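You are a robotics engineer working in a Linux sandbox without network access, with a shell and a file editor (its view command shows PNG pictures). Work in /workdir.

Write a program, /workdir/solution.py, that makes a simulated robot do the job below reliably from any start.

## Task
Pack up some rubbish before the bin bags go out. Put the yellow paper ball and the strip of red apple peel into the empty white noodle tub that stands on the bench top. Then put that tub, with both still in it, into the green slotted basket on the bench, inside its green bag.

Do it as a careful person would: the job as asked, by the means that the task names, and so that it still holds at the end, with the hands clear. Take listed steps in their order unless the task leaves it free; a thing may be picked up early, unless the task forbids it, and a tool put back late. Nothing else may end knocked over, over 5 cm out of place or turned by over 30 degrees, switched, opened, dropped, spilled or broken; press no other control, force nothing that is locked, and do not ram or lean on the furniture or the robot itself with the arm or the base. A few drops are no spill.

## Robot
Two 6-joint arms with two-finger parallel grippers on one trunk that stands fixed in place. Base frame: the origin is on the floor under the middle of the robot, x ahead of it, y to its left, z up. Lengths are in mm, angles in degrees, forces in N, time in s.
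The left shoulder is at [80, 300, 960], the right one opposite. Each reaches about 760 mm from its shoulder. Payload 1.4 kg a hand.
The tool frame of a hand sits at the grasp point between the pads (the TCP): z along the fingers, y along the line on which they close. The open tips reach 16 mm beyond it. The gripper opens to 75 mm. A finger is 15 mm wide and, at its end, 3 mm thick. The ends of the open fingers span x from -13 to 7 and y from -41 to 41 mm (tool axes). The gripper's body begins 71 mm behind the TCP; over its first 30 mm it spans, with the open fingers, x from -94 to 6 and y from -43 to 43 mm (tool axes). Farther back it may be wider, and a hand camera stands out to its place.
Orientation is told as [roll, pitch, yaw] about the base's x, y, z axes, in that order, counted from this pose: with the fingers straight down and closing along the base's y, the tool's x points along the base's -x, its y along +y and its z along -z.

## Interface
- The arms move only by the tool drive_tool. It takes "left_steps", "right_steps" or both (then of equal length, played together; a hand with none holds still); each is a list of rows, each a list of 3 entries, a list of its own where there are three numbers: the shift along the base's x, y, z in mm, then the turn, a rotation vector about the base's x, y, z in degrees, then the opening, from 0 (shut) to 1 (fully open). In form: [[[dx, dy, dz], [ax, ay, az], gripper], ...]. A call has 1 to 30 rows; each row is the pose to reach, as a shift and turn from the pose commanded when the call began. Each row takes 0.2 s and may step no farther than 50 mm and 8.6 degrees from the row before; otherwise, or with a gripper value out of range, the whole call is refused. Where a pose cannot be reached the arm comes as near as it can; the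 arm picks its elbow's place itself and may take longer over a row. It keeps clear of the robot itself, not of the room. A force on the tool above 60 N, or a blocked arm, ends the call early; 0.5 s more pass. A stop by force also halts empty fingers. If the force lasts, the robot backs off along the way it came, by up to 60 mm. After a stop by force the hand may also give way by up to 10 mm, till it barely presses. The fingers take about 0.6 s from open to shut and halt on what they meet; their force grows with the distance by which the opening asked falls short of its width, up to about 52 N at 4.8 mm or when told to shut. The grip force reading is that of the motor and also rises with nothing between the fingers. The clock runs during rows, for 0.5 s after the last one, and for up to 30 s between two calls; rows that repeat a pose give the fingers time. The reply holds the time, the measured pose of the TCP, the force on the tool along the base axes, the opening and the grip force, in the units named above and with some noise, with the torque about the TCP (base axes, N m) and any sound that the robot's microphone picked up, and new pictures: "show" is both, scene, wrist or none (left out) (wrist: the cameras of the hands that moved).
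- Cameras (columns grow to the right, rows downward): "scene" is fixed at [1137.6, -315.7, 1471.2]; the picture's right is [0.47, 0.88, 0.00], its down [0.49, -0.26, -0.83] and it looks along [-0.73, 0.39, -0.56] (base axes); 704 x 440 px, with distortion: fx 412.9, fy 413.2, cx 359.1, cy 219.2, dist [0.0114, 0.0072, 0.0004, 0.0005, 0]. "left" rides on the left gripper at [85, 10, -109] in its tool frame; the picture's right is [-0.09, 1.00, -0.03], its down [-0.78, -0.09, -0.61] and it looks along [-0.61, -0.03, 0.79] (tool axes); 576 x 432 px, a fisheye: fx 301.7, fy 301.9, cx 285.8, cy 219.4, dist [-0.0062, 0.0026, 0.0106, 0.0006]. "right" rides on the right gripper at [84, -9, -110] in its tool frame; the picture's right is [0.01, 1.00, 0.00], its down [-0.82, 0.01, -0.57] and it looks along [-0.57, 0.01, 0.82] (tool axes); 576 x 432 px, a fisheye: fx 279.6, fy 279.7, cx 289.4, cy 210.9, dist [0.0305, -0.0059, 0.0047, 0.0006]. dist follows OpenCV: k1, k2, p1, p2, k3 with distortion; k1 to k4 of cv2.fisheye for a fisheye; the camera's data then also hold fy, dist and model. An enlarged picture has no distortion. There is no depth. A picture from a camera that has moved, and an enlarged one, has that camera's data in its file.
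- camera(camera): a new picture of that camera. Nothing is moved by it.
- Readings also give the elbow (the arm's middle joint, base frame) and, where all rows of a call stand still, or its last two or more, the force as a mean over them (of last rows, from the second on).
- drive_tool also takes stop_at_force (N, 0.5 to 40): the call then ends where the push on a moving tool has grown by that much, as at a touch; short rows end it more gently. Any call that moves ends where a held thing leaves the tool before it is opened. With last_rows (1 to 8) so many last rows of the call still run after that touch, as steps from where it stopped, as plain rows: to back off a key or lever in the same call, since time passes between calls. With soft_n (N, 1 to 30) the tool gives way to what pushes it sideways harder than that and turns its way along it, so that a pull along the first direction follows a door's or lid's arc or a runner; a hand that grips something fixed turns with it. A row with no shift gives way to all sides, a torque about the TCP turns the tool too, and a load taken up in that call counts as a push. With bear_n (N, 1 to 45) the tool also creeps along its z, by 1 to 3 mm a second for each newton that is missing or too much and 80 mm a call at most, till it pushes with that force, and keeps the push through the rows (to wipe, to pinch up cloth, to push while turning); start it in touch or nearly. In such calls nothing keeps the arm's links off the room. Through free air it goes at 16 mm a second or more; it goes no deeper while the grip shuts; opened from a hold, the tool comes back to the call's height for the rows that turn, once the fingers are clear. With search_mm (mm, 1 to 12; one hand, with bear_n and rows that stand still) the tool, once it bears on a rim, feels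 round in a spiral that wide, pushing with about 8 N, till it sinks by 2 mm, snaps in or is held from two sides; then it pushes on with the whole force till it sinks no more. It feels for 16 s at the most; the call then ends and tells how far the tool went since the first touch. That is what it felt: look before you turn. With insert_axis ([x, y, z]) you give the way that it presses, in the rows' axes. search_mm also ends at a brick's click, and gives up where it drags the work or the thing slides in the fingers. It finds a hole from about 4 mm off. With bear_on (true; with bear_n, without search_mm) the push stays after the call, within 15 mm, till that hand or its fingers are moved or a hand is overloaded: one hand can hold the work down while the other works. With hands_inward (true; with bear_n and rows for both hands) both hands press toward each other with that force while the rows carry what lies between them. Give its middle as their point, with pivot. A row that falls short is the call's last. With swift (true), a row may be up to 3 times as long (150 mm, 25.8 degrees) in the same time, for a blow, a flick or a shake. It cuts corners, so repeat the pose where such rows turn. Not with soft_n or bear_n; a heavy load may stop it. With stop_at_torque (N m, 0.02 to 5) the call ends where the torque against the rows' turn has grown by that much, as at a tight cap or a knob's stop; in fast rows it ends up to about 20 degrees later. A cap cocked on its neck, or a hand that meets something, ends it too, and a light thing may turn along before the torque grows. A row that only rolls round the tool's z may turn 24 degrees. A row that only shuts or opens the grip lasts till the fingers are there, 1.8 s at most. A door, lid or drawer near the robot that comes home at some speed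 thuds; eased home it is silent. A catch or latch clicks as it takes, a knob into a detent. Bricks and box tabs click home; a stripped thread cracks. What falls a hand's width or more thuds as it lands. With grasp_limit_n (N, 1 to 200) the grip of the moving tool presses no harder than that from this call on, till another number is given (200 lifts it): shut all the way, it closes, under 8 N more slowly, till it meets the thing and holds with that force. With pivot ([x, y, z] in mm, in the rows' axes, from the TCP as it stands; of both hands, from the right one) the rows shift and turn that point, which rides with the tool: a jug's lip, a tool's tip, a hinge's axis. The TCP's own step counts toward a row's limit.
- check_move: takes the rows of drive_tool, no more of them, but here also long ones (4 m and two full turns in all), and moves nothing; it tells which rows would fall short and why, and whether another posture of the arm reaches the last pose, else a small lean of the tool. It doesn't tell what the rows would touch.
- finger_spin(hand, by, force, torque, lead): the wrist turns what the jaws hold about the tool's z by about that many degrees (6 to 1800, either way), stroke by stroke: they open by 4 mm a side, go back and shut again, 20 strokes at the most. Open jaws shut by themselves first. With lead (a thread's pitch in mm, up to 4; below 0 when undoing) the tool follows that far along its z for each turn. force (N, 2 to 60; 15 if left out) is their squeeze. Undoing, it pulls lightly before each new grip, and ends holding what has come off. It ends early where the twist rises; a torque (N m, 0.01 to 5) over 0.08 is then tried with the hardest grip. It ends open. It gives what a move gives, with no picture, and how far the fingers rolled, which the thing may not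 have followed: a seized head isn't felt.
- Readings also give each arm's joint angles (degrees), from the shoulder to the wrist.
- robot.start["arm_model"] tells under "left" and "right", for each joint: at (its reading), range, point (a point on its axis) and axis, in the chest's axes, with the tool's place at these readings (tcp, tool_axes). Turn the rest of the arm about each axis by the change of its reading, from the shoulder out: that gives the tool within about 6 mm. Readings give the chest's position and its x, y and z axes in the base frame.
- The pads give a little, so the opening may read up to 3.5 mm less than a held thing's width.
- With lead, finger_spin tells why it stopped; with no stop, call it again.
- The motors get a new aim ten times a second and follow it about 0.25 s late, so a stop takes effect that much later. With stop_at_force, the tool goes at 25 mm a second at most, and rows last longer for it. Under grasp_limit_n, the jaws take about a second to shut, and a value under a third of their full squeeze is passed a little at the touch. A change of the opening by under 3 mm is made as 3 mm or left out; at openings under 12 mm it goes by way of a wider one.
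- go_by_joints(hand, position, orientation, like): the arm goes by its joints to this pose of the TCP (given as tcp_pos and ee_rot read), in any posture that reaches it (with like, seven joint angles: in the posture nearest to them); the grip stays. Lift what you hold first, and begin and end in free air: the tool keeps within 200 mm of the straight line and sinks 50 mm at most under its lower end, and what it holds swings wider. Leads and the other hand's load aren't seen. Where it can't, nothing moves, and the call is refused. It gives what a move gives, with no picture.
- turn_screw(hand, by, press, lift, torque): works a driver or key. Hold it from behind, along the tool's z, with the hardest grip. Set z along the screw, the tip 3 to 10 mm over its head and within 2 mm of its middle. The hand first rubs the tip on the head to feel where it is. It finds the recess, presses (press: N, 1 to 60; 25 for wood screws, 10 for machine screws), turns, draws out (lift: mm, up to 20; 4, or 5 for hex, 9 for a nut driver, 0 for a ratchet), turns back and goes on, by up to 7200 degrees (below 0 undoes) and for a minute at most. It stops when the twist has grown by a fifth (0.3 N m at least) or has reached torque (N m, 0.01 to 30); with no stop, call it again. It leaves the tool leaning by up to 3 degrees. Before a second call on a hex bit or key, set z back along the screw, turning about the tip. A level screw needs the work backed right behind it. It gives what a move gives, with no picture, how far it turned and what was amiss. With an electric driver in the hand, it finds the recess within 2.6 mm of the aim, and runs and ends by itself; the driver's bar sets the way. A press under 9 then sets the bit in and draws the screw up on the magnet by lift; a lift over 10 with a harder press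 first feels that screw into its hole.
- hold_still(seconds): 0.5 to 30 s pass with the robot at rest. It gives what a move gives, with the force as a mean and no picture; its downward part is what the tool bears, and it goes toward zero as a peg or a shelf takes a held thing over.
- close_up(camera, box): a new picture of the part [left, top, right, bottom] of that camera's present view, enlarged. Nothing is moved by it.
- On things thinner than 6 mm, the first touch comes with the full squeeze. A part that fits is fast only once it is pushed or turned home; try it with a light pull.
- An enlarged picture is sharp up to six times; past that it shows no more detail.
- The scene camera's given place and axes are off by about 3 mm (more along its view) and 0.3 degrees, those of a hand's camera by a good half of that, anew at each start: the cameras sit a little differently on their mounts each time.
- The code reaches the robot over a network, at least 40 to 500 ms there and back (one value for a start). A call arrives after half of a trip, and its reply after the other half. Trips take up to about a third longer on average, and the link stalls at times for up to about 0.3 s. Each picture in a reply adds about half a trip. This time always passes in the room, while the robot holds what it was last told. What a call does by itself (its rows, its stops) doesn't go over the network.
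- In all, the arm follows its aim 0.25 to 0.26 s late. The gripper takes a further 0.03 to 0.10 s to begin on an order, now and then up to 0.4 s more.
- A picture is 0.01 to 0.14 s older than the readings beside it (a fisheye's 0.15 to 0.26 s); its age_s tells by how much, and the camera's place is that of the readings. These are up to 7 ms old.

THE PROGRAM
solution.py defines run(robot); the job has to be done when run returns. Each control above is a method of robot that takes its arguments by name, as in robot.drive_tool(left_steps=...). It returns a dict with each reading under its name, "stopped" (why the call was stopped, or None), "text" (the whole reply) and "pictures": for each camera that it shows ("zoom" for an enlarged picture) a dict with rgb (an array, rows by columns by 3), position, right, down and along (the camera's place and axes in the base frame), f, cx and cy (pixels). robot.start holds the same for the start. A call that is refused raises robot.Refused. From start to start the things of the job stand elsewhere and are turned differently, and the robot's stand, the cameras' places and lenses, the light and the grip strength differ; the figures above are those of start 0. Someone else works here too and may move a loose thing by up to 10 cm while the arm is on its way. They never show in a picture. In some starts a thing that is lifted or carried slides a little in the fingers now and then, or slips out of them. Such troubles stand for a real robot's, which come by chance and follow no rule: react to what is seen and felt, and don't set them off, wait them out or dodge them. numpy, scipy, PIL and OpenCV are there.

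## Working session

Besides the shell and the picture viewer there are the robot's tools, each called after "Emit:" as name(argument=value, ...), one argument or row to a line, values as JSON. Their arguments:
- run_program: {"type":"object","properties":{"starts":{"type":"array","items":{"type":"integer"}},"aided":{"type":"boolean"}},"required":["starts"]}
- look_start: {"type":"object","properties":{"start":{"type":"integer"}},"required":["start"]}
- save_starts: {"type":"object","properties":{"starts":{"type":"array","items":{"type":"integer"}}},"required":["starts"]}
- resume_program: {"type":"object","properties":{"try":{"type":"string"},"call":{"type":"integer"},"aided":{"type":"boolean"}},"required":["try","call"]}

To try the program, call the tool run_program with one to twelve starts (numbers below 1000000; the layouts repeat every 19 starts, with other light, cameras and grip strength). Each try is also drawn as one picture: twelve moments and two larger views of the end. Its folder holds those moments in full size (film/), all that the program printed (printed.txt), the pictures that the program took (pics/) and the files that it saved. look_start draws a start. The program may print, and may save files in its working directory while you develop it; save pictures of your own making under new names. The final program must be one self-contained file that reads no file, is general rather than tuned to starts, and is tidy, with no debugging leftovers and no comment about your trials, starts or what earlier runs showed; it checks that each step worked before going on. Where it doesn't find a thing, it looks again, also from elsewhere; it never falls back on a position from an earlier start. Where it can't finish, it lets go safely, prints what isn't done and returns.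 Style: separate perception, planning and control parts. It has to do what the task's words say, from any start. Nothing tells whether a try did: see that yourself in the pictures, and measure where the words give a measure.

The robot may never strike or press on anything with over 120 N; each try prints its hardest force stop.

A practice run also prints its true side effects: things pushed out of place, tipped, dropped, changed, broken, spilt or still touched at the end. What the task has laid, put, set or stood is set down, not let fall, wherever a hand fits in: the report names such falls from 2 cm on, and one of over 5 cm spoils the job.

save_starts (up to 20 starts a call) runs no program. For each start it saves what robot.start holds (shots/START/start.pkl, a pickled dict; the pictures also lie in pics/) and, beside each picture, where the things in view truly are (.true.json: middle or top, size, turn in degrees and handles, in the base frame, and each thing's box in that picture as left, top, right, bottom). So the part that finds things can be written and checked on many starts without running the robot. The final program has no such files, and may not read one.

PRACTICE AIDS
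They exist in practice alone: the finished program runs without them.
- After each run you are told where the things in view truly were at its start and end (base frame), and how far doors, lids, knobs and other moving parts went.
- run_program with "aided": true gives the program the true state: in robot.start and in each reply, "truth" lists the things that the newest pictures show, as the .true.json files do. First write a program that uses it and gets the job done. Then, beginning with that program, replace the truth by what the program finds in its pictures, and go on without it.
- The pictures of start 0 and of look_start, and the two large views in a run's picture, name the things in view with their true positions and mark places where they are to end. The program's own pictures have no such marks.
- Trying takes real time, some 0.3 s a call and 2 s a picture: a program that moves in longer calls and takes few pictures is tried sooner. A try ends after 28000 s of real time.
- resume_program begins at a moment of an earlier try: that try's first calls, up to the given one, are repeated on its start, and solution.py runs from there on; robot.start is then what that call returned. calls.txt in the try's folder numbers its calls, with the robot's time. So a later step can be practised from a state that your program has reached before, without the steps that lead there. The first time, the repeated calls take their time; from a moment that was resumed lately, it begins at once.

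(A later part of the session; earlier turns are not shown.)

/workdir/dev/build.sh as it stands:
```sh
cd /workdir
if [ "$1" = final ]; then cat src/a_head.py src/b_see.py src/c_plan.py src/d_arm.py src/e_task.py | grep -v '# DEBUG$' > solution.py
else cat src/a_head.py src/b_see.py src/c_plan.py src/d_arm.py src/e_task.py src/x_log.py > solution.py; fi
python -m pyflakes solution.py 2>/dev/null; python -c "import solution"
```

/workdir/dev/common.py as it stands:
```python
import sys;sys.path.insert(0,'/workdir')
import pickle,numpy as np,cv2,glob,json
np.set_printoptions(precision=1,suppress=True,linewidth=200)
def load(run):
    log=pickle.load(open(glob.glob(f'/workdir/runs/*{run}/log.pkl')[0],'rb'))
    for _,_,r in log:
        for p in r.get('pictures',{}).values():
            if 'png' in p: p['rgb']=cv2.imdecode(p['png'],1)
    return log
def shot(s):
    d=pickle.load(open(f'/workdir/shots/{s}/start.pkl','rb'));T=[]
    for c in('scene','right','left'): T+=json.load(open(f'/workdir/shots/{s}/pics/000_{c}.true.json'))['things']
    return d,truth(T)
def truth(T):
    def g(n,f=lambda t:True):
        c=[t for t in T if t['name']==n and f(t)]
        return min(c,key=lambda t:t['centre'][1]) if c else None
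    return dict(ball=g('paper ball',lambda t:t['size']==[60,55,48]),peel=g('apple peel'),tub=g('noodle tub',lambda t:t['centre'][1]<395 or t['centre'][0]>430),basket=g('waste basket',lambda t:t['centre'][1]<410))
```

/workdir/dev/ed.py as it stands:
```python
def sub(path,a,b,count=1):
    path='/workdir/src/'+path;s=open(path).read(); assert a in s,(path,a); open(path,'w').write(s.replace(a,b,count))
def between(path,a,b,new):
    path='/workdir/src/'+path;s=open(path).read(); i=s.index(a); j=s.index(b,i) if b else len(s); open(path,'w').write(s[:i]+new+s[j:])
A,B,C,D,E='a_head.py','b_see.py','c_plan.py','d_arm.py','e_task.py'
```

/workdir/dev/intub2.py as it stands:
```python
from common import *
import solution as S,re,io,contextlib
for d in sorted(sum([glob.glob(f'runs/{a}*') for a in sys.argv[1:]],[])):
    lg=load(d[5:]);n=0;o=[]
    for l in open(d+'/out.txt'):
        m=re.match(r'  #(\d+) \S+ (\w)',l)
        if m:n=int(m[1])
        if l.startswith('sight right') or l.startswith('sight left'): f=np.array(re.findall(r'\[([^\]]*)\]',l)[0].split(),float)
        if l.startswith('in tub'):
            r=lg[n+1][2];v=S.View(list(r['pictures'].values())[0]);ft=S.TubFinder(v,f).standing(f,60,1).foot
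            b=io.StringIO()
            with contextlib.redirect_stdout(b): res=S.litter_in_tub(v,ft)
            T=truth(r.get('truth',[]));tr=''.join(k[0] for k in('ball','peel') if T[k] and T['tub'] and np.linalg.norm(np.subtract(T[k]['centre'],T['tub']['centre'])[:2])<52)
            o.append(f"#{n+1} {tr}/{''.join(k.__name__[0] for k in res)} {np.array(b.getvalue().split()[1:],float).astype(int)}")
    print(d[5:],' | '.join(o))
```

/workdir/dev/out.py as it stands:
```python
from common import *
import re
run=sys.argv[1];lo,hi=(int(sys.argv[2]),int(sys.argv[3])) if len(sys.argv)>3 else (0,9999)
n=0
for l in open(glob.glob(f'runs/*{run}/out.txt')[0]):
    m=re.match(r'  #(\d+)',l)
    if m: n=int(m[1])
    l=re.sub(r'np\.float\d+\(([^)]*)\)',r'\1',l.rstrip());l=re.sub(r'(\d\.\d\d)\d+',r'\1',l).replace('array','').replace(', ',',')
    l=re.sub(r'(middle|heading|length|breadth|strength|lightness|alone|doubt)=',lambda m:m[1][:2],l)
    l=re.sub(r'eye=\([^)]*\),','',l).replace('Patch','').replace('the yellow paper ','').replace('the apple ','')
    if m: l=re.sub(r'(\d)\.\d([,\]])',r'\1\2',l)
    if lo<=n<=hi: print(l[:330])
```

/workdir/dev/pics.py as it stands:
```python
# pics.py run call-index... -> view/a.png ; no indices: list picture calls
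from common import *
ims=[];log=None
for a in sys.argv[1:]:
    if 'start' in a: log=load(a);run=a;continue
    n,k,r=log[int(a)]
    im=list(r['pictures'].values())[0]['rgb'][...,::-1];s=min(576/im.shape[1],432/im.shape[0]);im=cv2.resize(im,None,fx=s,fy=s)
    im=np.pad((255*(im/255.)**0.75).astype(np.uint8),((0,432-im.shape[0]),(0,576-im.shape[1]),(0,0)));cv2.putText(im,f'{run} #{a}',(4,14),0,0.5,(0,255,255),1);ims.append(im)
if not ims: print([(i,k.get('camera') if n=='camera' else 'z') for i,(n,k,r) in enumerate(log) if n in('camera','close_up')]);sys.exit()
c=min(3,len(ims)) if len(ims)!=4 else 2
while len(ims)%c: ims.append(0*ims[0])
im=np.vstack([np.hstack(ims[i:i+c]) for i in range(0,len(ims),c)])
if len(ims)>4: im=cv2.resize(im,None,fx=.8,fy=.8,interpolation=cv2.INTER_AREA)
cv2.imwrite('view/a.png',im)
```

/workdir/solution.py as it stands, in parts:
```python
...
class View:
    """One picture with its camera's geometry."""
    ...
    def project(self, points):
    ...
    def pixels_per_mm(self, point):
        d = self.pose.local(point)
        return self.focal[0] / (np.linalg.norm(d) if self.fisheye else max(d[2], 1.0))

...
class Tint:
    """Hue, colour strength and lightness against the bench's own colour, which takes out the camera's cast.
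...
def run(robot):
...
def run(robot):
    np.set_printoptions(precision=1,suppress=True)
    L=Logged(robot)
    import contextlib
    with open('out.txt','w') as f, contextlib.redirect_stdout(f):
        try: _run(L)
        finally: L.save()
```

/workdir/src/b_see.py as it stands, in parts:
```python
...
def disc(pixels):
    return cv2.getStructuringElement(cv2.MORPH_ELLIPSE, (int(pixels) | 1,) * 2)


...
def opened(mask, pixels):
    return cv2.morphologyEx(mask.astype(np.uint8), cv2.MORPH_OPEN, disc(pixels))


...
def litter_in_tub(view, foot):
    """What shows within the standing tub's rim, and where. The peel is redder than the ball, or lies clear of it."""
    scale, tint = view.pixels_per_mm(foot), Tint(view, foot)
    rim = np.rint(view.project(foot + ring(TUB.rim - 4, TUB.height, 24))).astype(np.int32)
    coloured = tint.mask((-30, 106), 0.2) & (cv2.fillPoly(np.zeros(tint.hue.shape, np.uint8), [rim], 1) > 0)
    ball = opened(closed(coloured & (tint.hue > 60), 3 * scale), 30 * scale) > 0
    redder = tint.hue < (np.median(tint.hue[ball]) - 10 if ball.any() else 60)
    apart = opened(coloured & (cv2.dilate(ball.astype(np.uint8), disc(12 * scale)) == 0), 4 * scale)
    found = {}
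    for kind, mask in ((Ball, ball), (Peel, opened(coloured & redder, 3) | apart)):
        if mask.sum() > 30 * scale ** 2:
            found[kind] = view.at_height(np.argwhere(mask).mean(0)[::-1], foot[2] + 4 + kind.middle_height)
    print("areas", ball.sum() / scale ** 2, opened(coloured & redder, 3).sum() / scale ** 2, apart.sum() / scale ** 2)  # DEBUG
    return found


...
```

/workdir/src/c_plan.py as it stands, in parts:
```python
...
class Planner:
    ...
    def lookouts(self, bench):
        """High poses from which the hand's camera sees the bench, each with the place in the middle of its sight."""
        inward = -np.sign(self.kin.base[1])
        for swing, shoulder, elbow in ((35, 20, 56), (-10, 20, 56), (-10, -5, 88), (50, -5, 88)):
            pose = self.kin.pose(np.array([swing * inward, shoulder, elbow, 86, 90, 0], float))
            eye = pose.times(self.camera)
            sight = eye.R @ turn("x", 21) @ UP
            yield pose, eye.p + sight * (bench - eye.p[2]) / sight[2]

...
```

View /workdir/view/a.png

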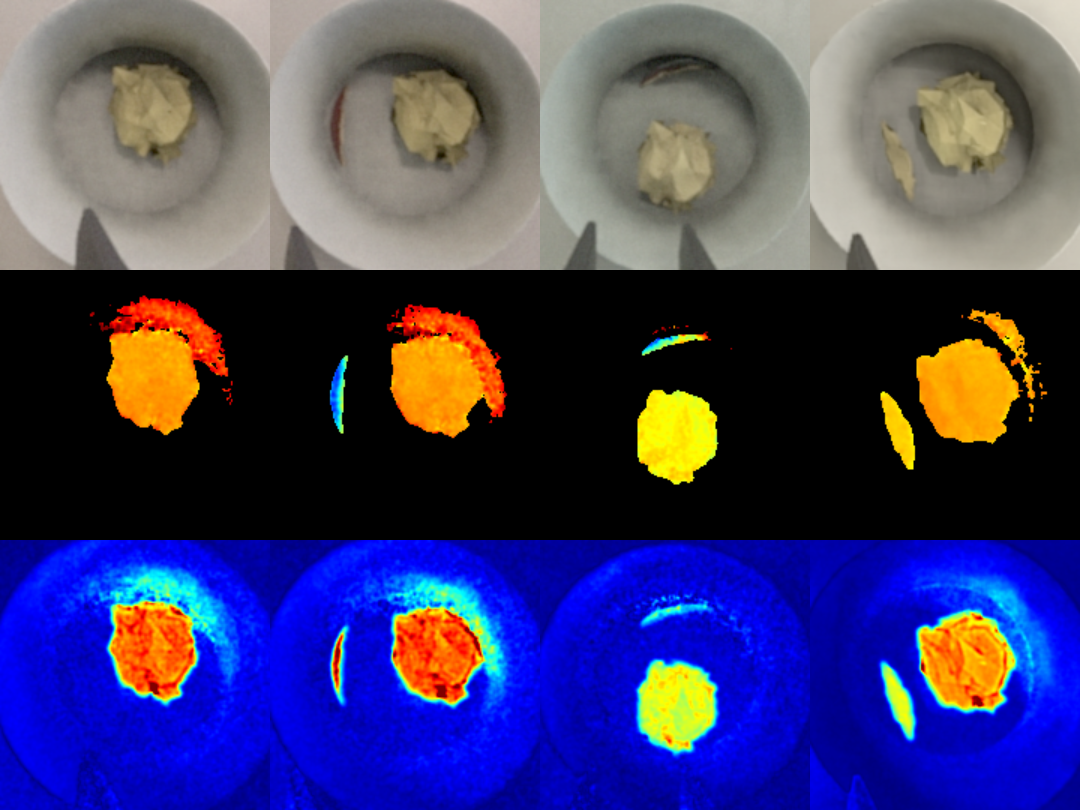

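```bash
cd /workdir/dev && python - <<'X'
from ed import *
between(B,'''    redder = tint.hue <''','''    found = {}''','''    hue, strength = (np.median(tint.hue[ball]), np.median(tint.strength[ball])) if ball.any() else (85, 0.45)
    redder = opened(coloured & (tint.hue < hue - 10), 3)
    flesh = coloured & (tint.hue < hue) & (tint.strength > 0.6 * strength)
    apart = opened(flesh & (cv2.dilate(ball.astype(np.uint8), disc(12 * scale)) == 0), 4 * scale)
''')
sub(B,'''(Peel, opened(coloured & redder, 3) | apart)''','''(Peel, redder | apart)''')
sub(B,'''opened(coloured & redder, 3).sum()''','''redder.sum()''')
sub(C,'''((35, 20, 56), (-10, 20, 56), (-10, -5, 88), (50, -5, 88)):
            pose = self.kin.pose(np.array([swing * inward, shoulder, elbow, 86, 90, 0], float))''','''((32, 22, 54), (-5, 22, 54), (0, -5, 90), (48, -5, 88)):
            pose = self.kin.pose(np.array([swing * inward, shoulder, elbow, 83, 90, 0], float))''')
X
cd ..; sh dev/build.sh; python dev/intub2.py 009_start64 010_start65 010_start66
```

```text
009_start64 #26 b/B [2416    0    0] | #48 bp/BP [2853  228  120]
010_start65 #28 b/B [2263    0    0] | #53 bp/BP [2318    0  309] | #59 bp/BP [2331    0  302]
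010_start66 #30 b/B [2221    0    0] | #58 bp/BP [2068   62    0]
```

Emit:
run_program(
  starts=[72,73,74,75,76,77,78,79],
  aided=true,
)

```text
start 72: the program ran to its end; ended at 154 s after 88 calls; force stops 0; side effects: none; picture: runs/011_start72/film.png
truly, at the start (base frame, mm): paper ball middle [623.0, -141.0, 778.0], turned -20.0 degrees; noodle tub middle [413.0, 76.0, 797.0], turned 2.0 degrees; apple peel middle [550.0, -194.0, 760.0], turned -41.0 degrees; waste basket middle [516.0, 285.0, 859.0], turned 47.0 degrees; black bin's bag middle [319.0, 507.0, 900.0]; green basket's bag middle [515.0, 286.0, 893.0]; green basket's bag drawstring middle [516.0, 294.0, 895.0]; black waste bin middle [316.0, 512.0, 874.0], turned 47.0 degrees; black bin's bag drawstring middle [320.0, 510.0, 923.0]; waste basket middle [599.0, 550.0, 859.0], turned 47.0 degrees; outer folded bag strip middle [678.0, 136.0, 766.0], its own corners [[562.0, 99.0, 754.0], [650.0, 18.0, 754.0], [723.0, 96.0, 755.0], [635.0, 178.0, 755.0]], 37% lying open; bin bag roll middle [692.0, 151.0, 773.0], turned -43.0 degrees; inner folded bag strip middle [692.0, 151.0, 771.0], its own corners [[636.0, 178.0, 755.0], [723.0, 97.0, 755.0], [738.0, 112.0, 755.0], [650.0, 194.0, 755.0]], 15% lying open
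truly, at the end (base frame, mm): paper ball middle [525.0, 297.0, 805.0], turned 165.0 degrees; noodle tub middle [518.0, 284.0, 825.0], turned 62.0 degrees; apple peel middle [496.0, 303.0, 782.0], turned -144.0 degrees; waste basket middle [516.0, 287.0, 859.0], turned 47.0 degrees; black bin's bag drawstring middle [320.0, 510.0, 923.0]; black bin's bag middle [319.0, 507.0, 900.0]; green basket's bag drawstring middle [514.0, 289.0, 908.0]; black waste bin middle [316.0, 512.0, 874.0], turned 47.0 degrees; green basket's bag middle [513.0, 287.0, 878.0]
truly, parts that move: spray bottle trigger turns from 0 (shut) to 20 (open) degrees: -0 at the start, -0 to -0 on the way, -0 at the end

start 73: the program ran to its end; ended at 241 s after 158 calls; force stops 0; side effects: none; picture: runs/011_start73/film.png
truly, at the start (base frame, mm): paper ball middle [644.0, -186.0, 776.0], turned 74.0 degrees; noodle tub middle [466.0, -79.0, 795.0], turned 40.0 degrees; apple peel middle [517.0, -205.0, 757.0], turned -115.0 degrees; waste basket middle [512.0, 257.0, 857.0], turned 40.0 degrees; black bin's bag middle [343.0, 502.0, 898.0]; black waste bin middle [340.0, 506.0, 872.0], turned 40.0 degrees; green basket's bag middle [510.0, 258.0, 891.0]; black bin's bag drawstring middle [344.0, 504.0, 921.0]; green basket's bag drawstring middle [513.0, 266.0, 893.0]; noodle tub middle [342.0, 498.0, 801.0], turned 80.0 degrees; greasy napkin middle [342.0, 497.0, 792.0], turned 165.0 degrees; waste basket middle [625.0, 510.0, 857.0], turned 40.0 degrees; paper ball middle [718.0, -80.0, 776.0], turned -27.0 degrees; outer folded bag strip middle [654.0, 90.0, 764.0], its own corners [[535.0, 67.0, 752.0], [612.0, -24.0, 752.0], [694.0, 45.0,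 753.0], [616.0, 136.0, 753.0]], 37% lying open; bin bag roll middle [670.0, 103.0, 771.0], turned -50.0 degrees; inner folded bag strip middle [670.0, 103.0, 768.0], its own corners [[617.0, 137.0, 753.0], [694.0, 45.0, 753.0], [711.0, 59.0, 753.0], [633.0, 150.0, 753.0]], 15% lying open
truly, at the end (base frame, mm): paper ball middle [457.0, -54.0, 780.0], turned 125.0 degrees; noodle tub middle [462.0, -71.0, 795.0], turned 45.0 degrees; apple peel middle [522.0, -206.0, 756.0], turned -112.0 degrees; waste basket middle [512.0, 257.0, 857.0], turned 40.0 degrees; black bin's bag drawstring middle [344.0, 504.0, 921.0]; black bin's bag middle [343.0, 502.0, 898.0]; green basket's bag drawstring middle [513.0, 267.0, 892.0]; green basket's bag middle [510.0, 258.0, 891.0]; black waste bin middle [340.0, 506.0, 872.0], turned 40.0 degrees; noodle tub middle [342.0, 498.0, 801.0], turned 80.0 degrees; greasy napkin middle [342.0, 497.0, 792.0], turned 165.0 degrees

start 74: the program ran to its end; ended at 310 s after 180 calls; force stops 0; side effects: none; picture: runs/011_start74/film.png
truly, at the start (base frame, mm): paper ball middle [635.0, -83.0, 783.0], turned -6.0 degrees; noodle tub middle [444.0, 82.0, 802.0], turned 122.0 degrees; apple peel middle [557.0, -191.0, 764.0], turned 60.0 degrees; waste basket middle [519.0, 284.0, 864.0], turned 45.0 degrees; green basket's bag middle [517.0, 284.0, 898.0]; green basket's bag drawstring middle [519.0, 293.0, 900.0]; black bin's bag middle [328.0, 512.0, 904.0]; black waste bin middle [325.0, 516.0, 879.0], turned 45.0 degrees; black bin's bag drawstring middle [329.0, 514.0, 928.0]; waste basket middle [609.0, 546.0, 864.0], turned 45.0 degrees; outer folded bag strip middle [676.0, 130.0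, 771.0], its own corners [[559.0, 97.0, 759.0], [644.0, 12.0, 759.0], [719.0, 89.0, 760.0], [634.0, 173.0, 760.0]], 37% lying open; bin bag roll middle [690.0, 144.0, 778.0], turned -45.0 degrees; inner folded bag strip middle [690.0, 144.0, 775.0], its own corners [[635.0, 173.0, 760.0], [720.0, 89.0, 760.0], [735.0, 104.0, 760.0], [650.0, 188.0, 760.0]], 15% lying open
truly, at the end (base frame, mm): paper ball middle [504.0, 283.0, 818.0], turned 83.0 degrees; noodle tub middle [520.0, 276.0, 836.0], turned 154.0 degrees; apple peel middle [549.0, -29.0, 764.0], turned -27.0 degrees; waste basket middle [517.0, 283.0, 864.0], turned 45.0 degrees; black bin's bag drawstring middle [329.0, 514.0, 928.0]; green basket's bag drawstring middle [513.0, 277.0, 920.0]; black bin's bag middle [328.0, 512.0, 904.0]; green basket's bag middle [512.0, 283.0, 883.0]; black waste bin middle [325.0, 516.0, 879.0], turned 45.0 degrees
truly, parts that move: spray bottle trigger turns from 0 (shut) to 20 (open) degrees: -0 at the start, -0 to -0 on the way, -0 at the end

start 75: the program ran to its end; ended at 140 s after 83 calls; force stops 0; side effects: none; picture: runs/011_start75/film.png
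truly, at the start (base frame, mm): paper ball middle [535.0, -186.0, 791.0], turned -68.0 degrees; noodle tub middle [432.0, 22.0, 809.0], turned -159.0 degrees; apple peel middle [526.0, -59.0, 772.0], turned -151.0 degrees; waste basket middle [512.0, 254.0, 872.0], turned 43.0 degrees; black bin's bag middle [333.0, 491.0, 912.0]; black waste bin middle [330.0, 495.0, 887.0], turned 43.0 degrees; black bin's bag drawstring middle [333.0, 494.0, 935.0]; green basket's bag middle [510.0, 255.0, 905.0]; green basket's bag drawstring middle [512.0, 263.0, 906.0]; waste basket middle [615.0, 511.0, 872.0], turned 43.0 degrees; paper ball middle [731.0, -75.0, 788.0], turned -25.0 degrees; outer folded bag strip middle [661.0, 92.0, 779.0], its own corners [[543.0, 65.0, 767.0], [624.0, -24.0, 767.0], [703.0, 49.0, 767.0], [621.0, 137.0, 767.0]], 37% lying open; bin bag roll middle [676.0, 106.0, 786.0], turned -47.0 degrees; inner folded bag strip middle [676.0, 106.0, 783.0], its own corners [[622.0, 138.0, 767.0], [703.0, 49.0, 767.0], [719.0, 64.0, 768.0], [638.0, 152.0, 768.0]], 15% lying open; spray bottle middle [740.0, 378.0, 902.0], turned -147.0 degrees
truly, at the end (base frame, mm): paper ball middle [527.0, 259.0, 820.0], turned -63.0 degrees; noodle tub middle [512.0, 250.0, 840.0], turned -127.0 degrees; apple peel middle [494.0, 271.0, 797.0], turned -147.0 degrees; waste basket middle [511.0, 255.0, 872.0], turned 43.0 degrees; black bin's bag drawstring middle [333.0, 494.0, 935.0]; black bin's bag middle [333.0, 491.0, 912.0]; green basket's bag drawstring middle [510.0, 254.0, 921.0]; black waste bin middle [330.0, 495.0, 887.0], turned 43.0 degrees; green basket's bag middle [508.0, 255.0, 891.0]; noodle tub middle [332.0, 488.0, 815.0], turned 83.0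 degrees
truly, parts that move: spray bottle trigger turns from 0 (shut) to 20 (open) degrees: -0 at the start, -0 to -0 on the way, -0 at the end

start 76: the program ran to its end; ended at 140 s after 79 calls; force stops 0; side effects: none; picture: runs/011_start76/film.png
truly, at the start (base frame, mm): paper ball middle [667.0, -192.0, 784.0], turned -10.0 degrees; noodle tub middle [466.0, 57.0, 803.0], turned -34.0 degrees; apple peel middle [570.0, -241.0, 766.0], turned -175.0 degrees; waste basket middle [543.0, 267.0, 865.0], turned 39.0 degrees; black bin's bag middle [379.0, 515.0, 905.0]; black waste bin middle [376.0, 520.0, 880.0], turned 39.0 degrees; black bin's bag drawstring middle [380.0, 518.0, 929.0]; green basket's bag middle [541.0, 268.0, 899.0]; green basket's bag drawstring middle [544.0, 276.0, 901.0]; waste basket middle [661.0, 518.0, 865.0], turned 39.0 degrees; paper ball middle [742.0, -74.0, 781.0], turned -29.0 degrees; outer folded bag strip middle [682.0, 97.0, 772.0], its own corners [[562.0, 77.0, 760.0], [638.0, -16.0, 760.0], [721.0, 51.0, 761.0], [645.0, 144.0, 761.0]], 37% lying open; bin bag roll middle [698.0, 110.0, 779.0], turned -51.0 degrees; inner folded bag strip middle [698.0, 110.0, 776.0], its own corners [[646.0, 145.0, 760.0], [721.0, 52.0, 761.0], [738.0, 65.0, 761.0], [662.0, 158.0, 761.0]], 15% lying open
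truly, at the end (base frame, mm): paper ball middle [516.0, 258.0, 821.0], turned 41.0 degrees; noodle tub middle [536.0, 266.0, 833.0], turned -2.0 degrees; apple peel middle [517.0, 290.0, 791.0], turned -152.0 degrees; waste basket middle [543.0, 267.0, 865.0], turned 39.0 degrees; black bin's bag drawstring middle [380.0, 518.0, 929.0]; green basket's bag drawstring middle [533.0, 274.0, 919.0]; black bin's bag middle [379.0, 515.0, 905.0]; black waste bin middle [376.0, 520.0, 880.0], turned 39.0 degrees; green basket's bag middle [540.0, 269.0, 885.0]
truly, parts that move: spray bottle trigger turns from 0 (shut) to 20 (open) degrees: -0 at the start, -0 to -0 on the way, -0 at the end

start 77: the program ran to its end; ended at 149 s after 79 calls; force stops 0; side effects: none; picture: runs/011_start77/film.png
truly, at the start (base frame, mm): paper ball middle [624.0, -26.0, 790.0], turned -125.0 degrees; noodle tub middle [447.0, 133.0, 809.0], turned -178.0 degrees; apple peel middle [462.0, -55.0, 772.0], turned -40.0 degrees; waste basket middle [550.0, 353.0, 872.0], turned 42.0 degrees; green basket's bag middle [548.0, 354.0, 905.0]; green basket's bag drawstring middle [550.0, 362.0, 908.0]; black bin's bag middle [372.0, 591.0, 912.0]; black waste bin middle [370.0, 596.0, 886.0], turned 42.0 degrees; black bin's bag drawstring middle [373.0, 594.0, 935.0]; outer folded bag strip middle [698.0, 191.0, 778.0], its own corners [[580.0, 164.0, 767.0], [660.0, 75.0, 767.0], [739.0, 147.0, 767.0], [659.0, 236.0, 767.0]], 37% lying open; bin bag roll middle [713.0, 204.0, 785.0], turned -48.0 degrees; inner folded bag strip middle [713.0, 204.0, 783.0], its own corners [[659.0, 236.0, 767.0], [740.0, 147.0, 767.0], [756.0, 162.0, 767.0], [675.0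, 251.0, 767.0]], 15% lying open
truly, at the end (base frame, mm): paper ball middle [529.0, 353.0, 819.0], turned -94.0 degrees; noodle tub middle [545.0, 366.0, 832.0], turned -151.0 degrees; apple peel middle [515.0, 382.0, 796.0], turned 56.0 degrees; waste basket middle [547.0, 363.0, 872.0], turned 42.0 degrees; green basket's bag drawstring middle [553.0, 377.0, 920.0]; black bin's bag drawstring middle [373.0, 594.0, 935.0]; green basket's bag middle [547.0, 364.0, 891.0]; black bin's bag middle [372.0, 591.0, 912.0]; black waste bin middle [370.0, 596.0, 886.0], turned 42.0 degrees
truly, parts that move: spray bottle trigger turns from 0 (shut) to 20 (open) degrees: -0 at the start, -0 to -0 on the way, -0 at the end

start 78: the program ran to its end; ended at 157 s after 80 calls; force stops 0; side effects: none; picture: runs/011_start78/film.png
truly, at the start (base frame, mm): paper ball middle [569.0, -157.0, 775.0], turned -133.0 degrees; noodle tub middle [462.0, -33.0, 794.0], turned -42.0 degrees; apple peel middle [600.0, -316.0, 756.0], turned -34.0 degrees; waste basket middle [581.0, 207.0, 856.0], turned 45.0 degrees; black bin's bag middle [392.0, 436.0, 896.0]; black waste bin middle [389.0, 441.0, 871.0], turned 45.0 degrees; black bin's bag drawstring middle [393.0, 439.0, 920.0]; green basket's bag middle [579.0, 208.0, 890.0]; green basket's bag drawstring middle [581.0, 216.0, 892.0]; waste basket middle [673.0, 468.0, 856.0], turned 45.0 degrees
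truly, at the end (base frame, mm): paper ball middle [565.0, 224.0, 811.0], turned -121.0 degrees; noodle tub middle [576.0, 219.0, 825.0], turned -3.0 degrees; apple peel middle [543.0, 212.0, 785.0], turned 127.0 degrees; waste basket middle [579.0, 210.0, 856.0], turned 45.0 degrees; black bin's bag drawstring middle [393.0, 439.0, 920.0]; black bin's bag middle [392.0, 436.0, 896.0]; black waste bin middle [389.0, 441.0, 871.0], turned 45.0 degrees; green basket's bag drawstring middle [585.0, 229.0, 917.0]; green basket's bag middle [579.0, 211.0, 876.0]
truly, parts that move: spray bottle trigger turns from 0 (shut) to 20 (open) degrees: -0 at the start, -0 to -0 on the way, -0 at the end

start 79: the program ran to its end; ended at 139 s after 78 calls; force stops 0; side effects: none; picture: runs/011_start79/film.png
truly, at the start (base frame, mm): paper ball middle [523.0, -118.0, 787.0], turned -93.0 degrees; noodle tub middle [428.0, 19.0, 806.0], turned -148.0 degrees; apple peel middle [553.0, -202.0, 768.0], turned -54.0 degrees; waste basket middle [532.0, 303.0, 868.0], turned 40.0 degrees; green basket's bag middle [530.0, 304.0, 902.0]; green basket's bag drawstring middle [533.0, 312.0, 904.0]; black bin's bag middle [365.0, 549.0, 908.0]; black waste bin middle [363.0, 553.0, 883.0], turned 40.0 degrees; black bin's bag drawstring middle [366.0, 551.0, 932.0]; noodle tub middle [364.0, 545.0, 812.0], turned 80.0 degrees; greasy napkin middle [364.0, 544.0, 803.0], turned 164.0 degrees; outer folded bag strip middle [673.0, 135.0, 775.0], its own corners [[553.0, 113.0, 763.0], [630.0, 21.0, 763.0], [712.0, 89.0, 764.0], [636.0, 181.0, 764.0]], 37% lying open; bin bag roll middle [689.0, 147.0, 782.0], turned -50.0 degrees; inner folded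 bag strip middle [689.0, 147.0, 779.0], its own corners [[636.0, 182.0, 763.0], [713.0, 89.0, 764.0], [730.0, 103.0, 764.0], [653.0, 195.0, 764.0]], 15% lying open; waste basket middle [647.0, 555.0, 868.0], turned 40.0 degrees; paper ball middle [735.0, -36.0, 783.0], turned -28.0 degrees
truly, at the end (base frame, mm): paper ball middle [532.0, 307.0, 817.0], turned -131.0 degrees; noodle tub middle [537.0, 313.0, 831.0], turned -121.0 degrees; apple peel middle [506.0, 313.0, 793.0], turned 71.0 degrees; waste basket middle [533.0, 311.0, 868.0], turned 40.0 degrees; black bin's bag drawstring middle [366.0, 551.0, 932.0]; green basket's bag drawstring middle [539.0, 317.0, 917.0]; black bin's bag middle [365.0, 549.0, 908.0]; green basket's bag middle [531.0, 311.0, 888.0]; black waste bin middle [363.0, 553.0, 883.0], turned 40.0 degrees; noodle tub middle [364.0, 545.0, 812.0], turned 80.0 degrees; greasy napkin middle [364.0, 544.0, 803.0], turned 164.0 degrees
truly, parts that move: spray bottle trigger turns from 0 (shut) to 20 (open) degrees: -0 at the start, -0 to -0 on the way, -0 at the end
```

```bash
cd /workdir && python dev/ev.py 011_start73 011_start74; python dev/out.py 011_start73 28 62 | cut -c1-200
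```

```text
== runs/011_start73
#15w39 ball[16,-1,2]h26t6 | #21w36 tub[-2,8,0]h43t0 | #22w36 ball[-4,4,-8]h51t17 tub[-6,6,1]h44t1 | #25w45 ball[2,-4,-13]h38t22 | #26w45 ball[-2,-8,-10]h28t0 tub[-1,-5,-3]h43t0 | #40w8 peel[5,-1,-1]h4t57
    TROUBLE the right arm was stopped: stopped in row 4 (right hand): the held thing left the tool; the commanded pose is now the measured one
    TROUBLE the apple peel is out of reach
    TROUBLE the apple peel is out of reach
    TROUBLE the apple peel is out of reach
    TROUBLE the apple peel is out of reach
    TROUBLE the apple peel is out of reach
== runs/011_start74
#22w42 ball[-6,3,-24]h45t13 | #25w52 ball[-3,-2,-19]h28t0 | #26w52 ball[4,-4,20]h48t2 | #27w64 ball[3,-2,-20]h28t0 | #43w0 peel[-2,163,-75]h5t164 | #176w14 ball[5,6,-4]h59t19
    TROUBLE the right arm was stopped: stopped in row 9 (right hand): the held thing left the tool; the commanded pose is now the measured one
    TROUBLE the apple peel wasn't found
    TROUBLE the apple peel wasn't found
    TROUBLE the apple peel wasn't found
    TROUBLE the apple peel wasn't found
  #28 t42.8 r n6 d[3,-9,81] p[467,-71,882] r[-1,-31,111] F[1,0,-3] w53.4 g0.0
  #29 t45.6 r n10 d[-20,42,13] p[451,-31,909] r[-6,8,100] F[4,2,1] w53.4 g0.1
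sight right [467.5 -68.6 750.6] [-0.8 -0.7 57.3] 0.95
areas 2000.16 0.0 0.0
in tub {'ball': ([-8.9,14.4,28. ])}
locate (mi([ 519.8,-206.8, 754.6]),he66.23,le34.76,br10.15,hue=5.40,st0.45,li-0.97,al1.0,do0.00)
grasp [ 519.8 -206.8  755.8] [50.4 16.2  4.7] 6.73
  #33 t49.7 r n11 d[65,-196,-36] p[514,-225,864] r[4,-17,60] F[11,1,0] w38.4 g0.0
sight peel [(mi([ 518.1,-211.2, 755.8]),he67.56,le34.44,br10.25,hue=12.51,st0.54,li-1.16,al1.0,do0.00)]
in tool [ 16.1  -5.4 108.3]
grasp [ 518.1 -211.2  755.8] [53.  16.9  3.9] 6.25
  #35 t51.9 r n6 d[-4,6,-65] p[515,-222,811] r[3,-18,63] F[-2,-1,2] w38.4 g0.1
sight peel [(mi([ 517.4,-209.7, 755.8]),he68.35,le29.97,br10.29,hue=15.41,st0.58,li-1.22,al0.95,do0.00)]
in tool [ 5.2 -0.5 56.3]
grasp [ 517.6 -210.4  756.1] [54.  17.5  4.1] 6.63
  #37 t54.2 r n7 d[0,7,-40] p[515,-215,770] r[3,-18,64] F[-5,-0,2] w38.4 g0.0
  #38 t55.5 r n3 d[0,-1,-6] p[515,-215,769] r[3,-18,64] F[-0,-0,3] w38.4 g0.0
touch 2 3.88 [-0.4 -0.2  3.1]
sight peel [(mi([ 517.1,-211.7, 756.1]),he68.59,le25.42,br9.81,hue=16.56,st0.56,li-1.39,al0.83,do0.00)]
in tool [ 1.  -0.8 11.7]
  #40 t58.8 r n2 d[0,0,0] p[519,-214,769] r[2,-19,64] F[2,0,3] w8.2 g7.0
  #41 t60.6 r n6 d[7,-13,98] p[517,-221,813] r[3,-18,63] F[0,1,-0] w0.0 g0.0 stopped in row 4 (right hand): the held thing left the tool; the commanded pose is now the measured one
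TROUBLE the right arm was stopped: stopped in row 4 (right hand): the held thing left the tool; the commanded pose is now the measured one
  #42 t62.8 r n8 d[0,0,0] p[517,-221,813] r[3,-18,63] F[0,0,-0] w0.0 g0.2
  #43 t64.1 r n2 d[0,0,0] p[516,-221,814] r[3,-18,63] F[-3,-0,-1] w13.9 g0.0
  #44 t66.2 r n7 d[1,0,92] p[516,-221,897] r[3,-18,63] F[-1,-0,-2] w13.9 g0.1
  #45 t69.7 r n14 d[-242,-80,212] p[278,-300,1120] r[0,-35,-0] F[2,-0,4] w13.9 g0.1
survey [464.5 -73.8 747.6] [514.5 256.2 747.6]
  #49 t76.7 r n21 d[176,277,-212] p[453,-26,909] r[-8,9,101] F[-5,-6,-1] w13.9 g0.1
sight right [465.7 -68.7 750.2] [ 0.6 -0.9 57.3] 0.95
areas 1998.99 0.0 0.0
in tub {'ball': ([-7.5,14.2,28. ])}
  #53 t82.5 r n21 d[-173,-275,212] p[278,-299,1117] r[-0,-35,0] F[2,2,3] w13.9 g0.1
  #58 t86.0 r n10 d[109,208,-38] p[387,-95,1082] r[0,-21,31] F[1,0,1] w13.9 g0.0
search [504.1  14.8 747.6] None
  #60 t89.3 r n12 d[57,-244,-5] p[446,-334,1080] r[-0,-20,-5] F[-5,1,-2] w13.9 g0.0
search [ 606.4 -320.7  747.6] None
  #62 t91.8 r n8 d[-145,38,-16] p[303,-299,1061] r[0,-11,0] F[3,-0,3] w13.9 g0.0
search [ 387.3 -276.1  747.6] None
```

```bash
cd /workdir && python dev/out.py 011_start73 63 80 | grep -v "^  #" | cut -c1-200;  python dev/out.py 011_start74 36 46 | cut -c1-200; python dev/out.py 011_start74 140 180 | grep -v "^  #" | cut -c1-150; python dev/pics.py 011_start74 | cut -c1-600
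```

```text
search [269.8 -20.7 747.6] None
search [556.1   9.6 747.6] (mi([754.9,  0.2,754.6]),he67.51,le49.80,br16.16,hue=38.78,st0.38,li-0.39,al1.0,do2.30)
locate (mi([754.9,  0.2,754.6]),he67.51,le49.80,br16.16,hue=38.78,st0.38,li-0.39,al1.0,do2.30)
grasp [754.9   0.2 754.6] [-19.5  55.   25. ] 2268.67
TROUBLE peel is out of reach
survey [463.7 -72.9 747.6] [514.5 256.2 747.6]
sight right [466.5 -70.4 751.7] [ 0.3  0.2 57.3] 0.95
areas 2024.56 0.0 0.0
in tub {'ball': ([-7.8,15.2,28. ])}
search [504.1  14.8 747.6] None
  #37 t54.2 r n7 d[1,5,-41] p[551,-204,777] r[1,-10,57] F[-8,-2,0] w36.8 g0.0
  #38 t55.4 r n3 d[2,0,-5] p[552,-204,775] r[1,-10,57] F[-7,-2,3] w37.0 g0.0
touch 2 1.71 [-1.4 -0.4  0.2]
  #39 t56.6 r n3 d[-1,-0,-7] p[552,-204,775] r[1,-10,57] F[8,0,8] w37.0 g0.2
touch 8 0.21 [-1.4 -0.1 -0.3]
sight peel [(mi([ 552.2,-201.7, 765.2]),he58.31,le25.92,br9.53,hue=20.18,st0.63,li-1.41,al0.87,do0.00)]
in tool [-1.8  0.7 10.8]
  #41 t59.9 r n2 d[0,0,0] p[551,-203,775] r[1,-10,57] F[1,-0,5] w9.2 g25.7
  #42 t62.0 r n7 d[-3,-7,103] p[544,-208,851] r[1,-10,57] F[-6,-1,-3] w9.2 g25.3
release [ -3.6  35.9  32.9 -11.4  17.6  19.7] 20.39
  #43 t64.9 r n11 d[-109,240,87] p[468,-15,920] r[17,-16,31] F[0,0,-1] w0.0 g25.2 stopped in row 9 (right hand): the held thing left the tool; the commanded pose is now the measured one
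TROUBLE the right arm was stopped: stopped in row 9 (right hand): the held thing left the tool; the commanded pose is now the measured one
  #44 t67.1 r n8 d[0,0,0] p[468,-15,919] r[17,-16,32] F[0,-0,0] w0.0 g25.0
  #45 t68.3 r n2 d[0,0,0] p[468,-15,919] r[17,-16,31] F[-0,0,0] w15.0 g0.0
  #46 t72.2 r n16 d[-192,-286,199] p[278,-299,1121] r[0,-35,-0] F[1,1,2] w15.0 g0.1
survey [446.2  76.8 755.2] [520.  275.8 755.2]
search [509.4  -4.2 755.2] None
search [602.1 327.6 755.2] None
search [384.9 282.5 755.2] None
search [278.7  30.  755.2] None
locate None
TROUBLE peel wasn't found
survey [446.2  76.8 755.2] [520.  275.8 755.2]
sight right [446.5  79.8 756.7] [ 0.6  0.8 57.3] 0.93
areas 1846.37 54.09 13.32
in tub {'ball': ([ 4.7,-0.7,28. ]),'peel': ([ -6.1,-17.3, 11. ])}
survey [446.4  76.8 755.2] [520.  275.8 755.2]
sight left [446.4  83.6 757.2] [-0.1  1.7 57.3] 1.0
   foot [446.1  89.5 757.2] skew [1.7 0.1 0. ]
sight left [443.1  88.6 759.9] [ 0.7 -2.2 57.3] 0.94
   shift [-2.1 -4.1  2.6]
grasp lag [-0.4 -0.  -0.3] 0.01
held [ 5.2 -2.6  4.8] [-0.6 -1.1 -0. ] 0.9
held [-0.8 -0.1 -0.6] [ 0.2 -0.2  0.1] 0.87
scene tub [ 521.   272.2 1016.2] [-14.6  10.6  98.4] SeenTub(foot=([ 519.7, 263.5,1010.9]),axis=([-0.1, 0.2, 1. ]),share=0.81)
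basket [520.  275.8 755.2] [520.2 274.  755.9]
end [ -5.8   3.7  79.7   0.9 -10.1 -19.1] 37.48
end lag [3.3 0.1 3. ]
areas 0.0 2159.50 1892.16
in basket [-10.1   2.   45.2] [ 7.2 14.9 54.8] 0.95 [<class '<run_path>.Peel'>]
Done.
[(4, 'scene'), (5, 'z'), (6, 'z'), (7, 'scene'), (8, 'z'), (10, 'right'), (12, 'right'), (14, 'right'), (18, 'right'), (20, 'right'), (30, 'right'), (31, 'scene'), (32, 'z'), (34, 'right'), (36, 'right'), (40, 'right'), (47, 'scene'), (48, 'z'), (49, 'z'), (51, 'right'), (52, 'scene'), (54, 'scene'), (56, 'right'), (58, 'right'), (60, 'right'), (62, 'right'), (65, 'left'), (67, 'left'), (69, 'left'), (71, 'left'), (73, 'scene'), (74, 'z'), (75, 'z'), (77, 'right'), (78, 'scene'), (80, 'scene'), (82, 'right'), (84, 'right'), (86, 'right'), (88, 'right'), (91, 'left'), (93, 'left'), (95, 'left')
```

```bash
cd /workdir && cat > dev/crop.py <<'X'
# crop.py thing run idx... : enlarged crops about a thing's true box, with hue & strength maps
from common import *
import solution as S
ims=[]
for a in sys.argv[1:]:
    if 'start' in a: log=load(a);run=a;continue
    if not a.isdigit(): thing=a;continue
    n,k,r=log[int(a)];v=S.View(list(r['pictures'].values())[0])
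    c=np.array(eval(thing),float) if thing[0]=='[' else next(np.array(truth(x[2]['truth'])[thing]['centre']) for x in log[int(a)::-1] if truth(x[2].get('truth',[]))[thing])
    t=S.Tint(v,c-[0,0,5]);h=int(60*v.pixels_per_mm(c));p=np.clip(np.rint(v.project(c)).astype(int),h,v.size-h);sl=np.s_[max(0,p[1]-h):p[1]+h,max(0,p[0]-h):p[0]+h]
    H=cv2.applyColorMap(np.clip((t.hue+20)*255/140,0,255).astype(np.uint8),cv2.COLORMAP_JET)*(t.strength>0.15)[...,None].astype(np.uint8)
    s=cv2.applyColorMap(np.clip(t.strength*255/0.8,0,255).astype(np.uint8),cv2.COLORMAP_JET)
    im=np.vstack([cv2.resize(x[sl],(160,160),interpolation=cv2.INTER_NEAREST if h<80 else cv2.INTER_AREA) for x in((255*(v.rgb[...,::-1]/255.)**0.7).astype(np.uint8),H,s)])
    cv2.putText(im,f'{run[9:]}#{a}',(2,12),0,.4,(0,0,255));ims.append(im)
cv2.imwrite('view/a.png',np.hstack(ims))
X
python dev/pics.py 011_start73 | cut -c1-700; python dev/crop.py peel 011_start73 46 58 60 '[760,0,757]' 46 58 67 peel 011_start74 47 56 65 ball 77
```

```text
[(4, 'scene'), (5, 'z'), (6, 'z'), (7, 'scene'), (8, 'z'), (10, 'right'), (12, 'right'), (14, 'right'), (18, 'right'), (20, 'right'), (30, 'right'), (31, 'scene'), (32, 'z'), (34, 'right'), (36, 'right'), (39, 'right'), (46, 'scene'), (47, 'z'), (48, 'z'), (50, 'right'), (51, 'scene'), (52, 'z'), (54, 'scene'), (55, 'z'), (56, 'z'), (57, 'z'), (59, 'right'), (61, 'right'), (63, 'right'), (65, 'right'), (68, 'left'), (70, 'scene'), (71, 'z'), (72, 'z'), (74, 'right'), (75, 'scene'), (76, 'z'), (78, 'scene'), (80, 'right'), (82, 'right'), (84, 'right'), (86, 'right'), (89, 'left'), (91, 'scene'), (92, 'z'), (93, 'z'), (95, 'right'), (96, 'scene'), (98, 'scene'), (99, 'z'), (101, 'right'), (103Traceback (most recent call last):
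  File "/workdir/dev/crop.py", line 8, in <module>
    n,k,r=log[int(a)];v=S.View(list(r['pictures'].values())[0])
                               ~~~~~~~~~~~~~~~~~~~~~~~~~~~~^^^
IndexError: list index out of range
```

View /workdir/view/a.png

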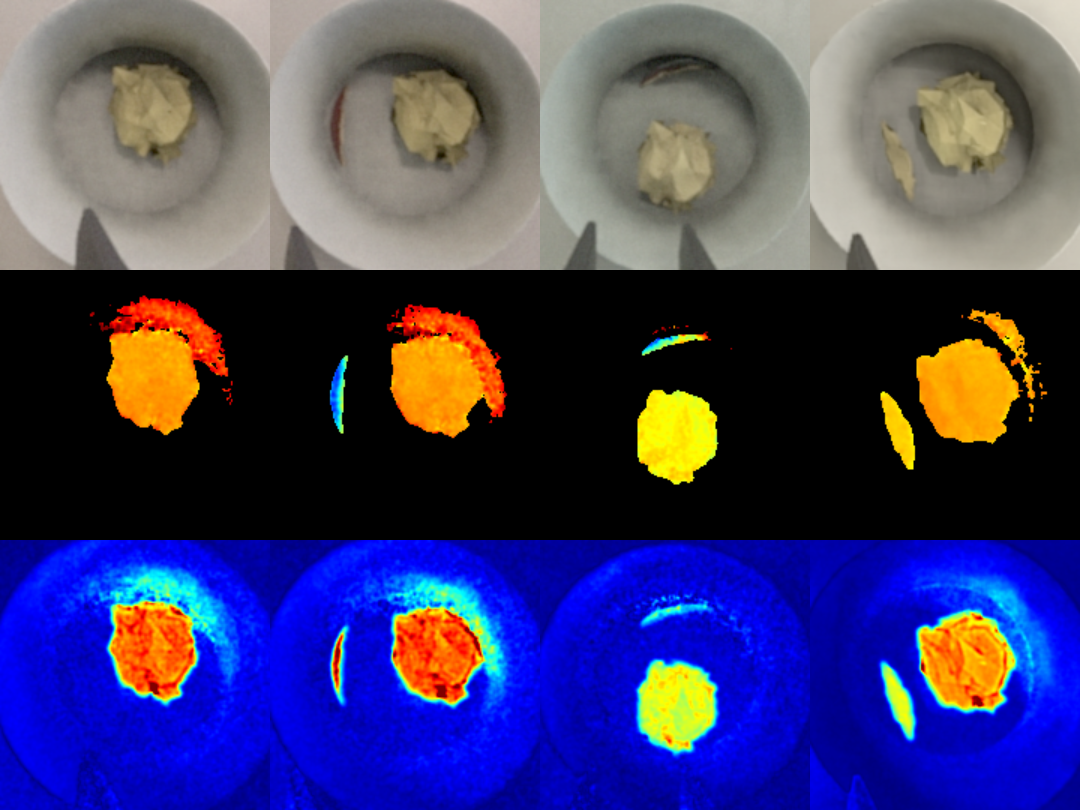

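```bash
cd /workdir && grep -n "'the apple peel'" -B4 runs/011_start74/out.txt | grep "#" | cut -c1-20; python dev/crop.py peel 011_start73 46 59 61 '[755,0,757]' 46 59 68 peel 011_start74 47 56 65 ball 155
```

```text
171-  #154 t256.3 r 
```

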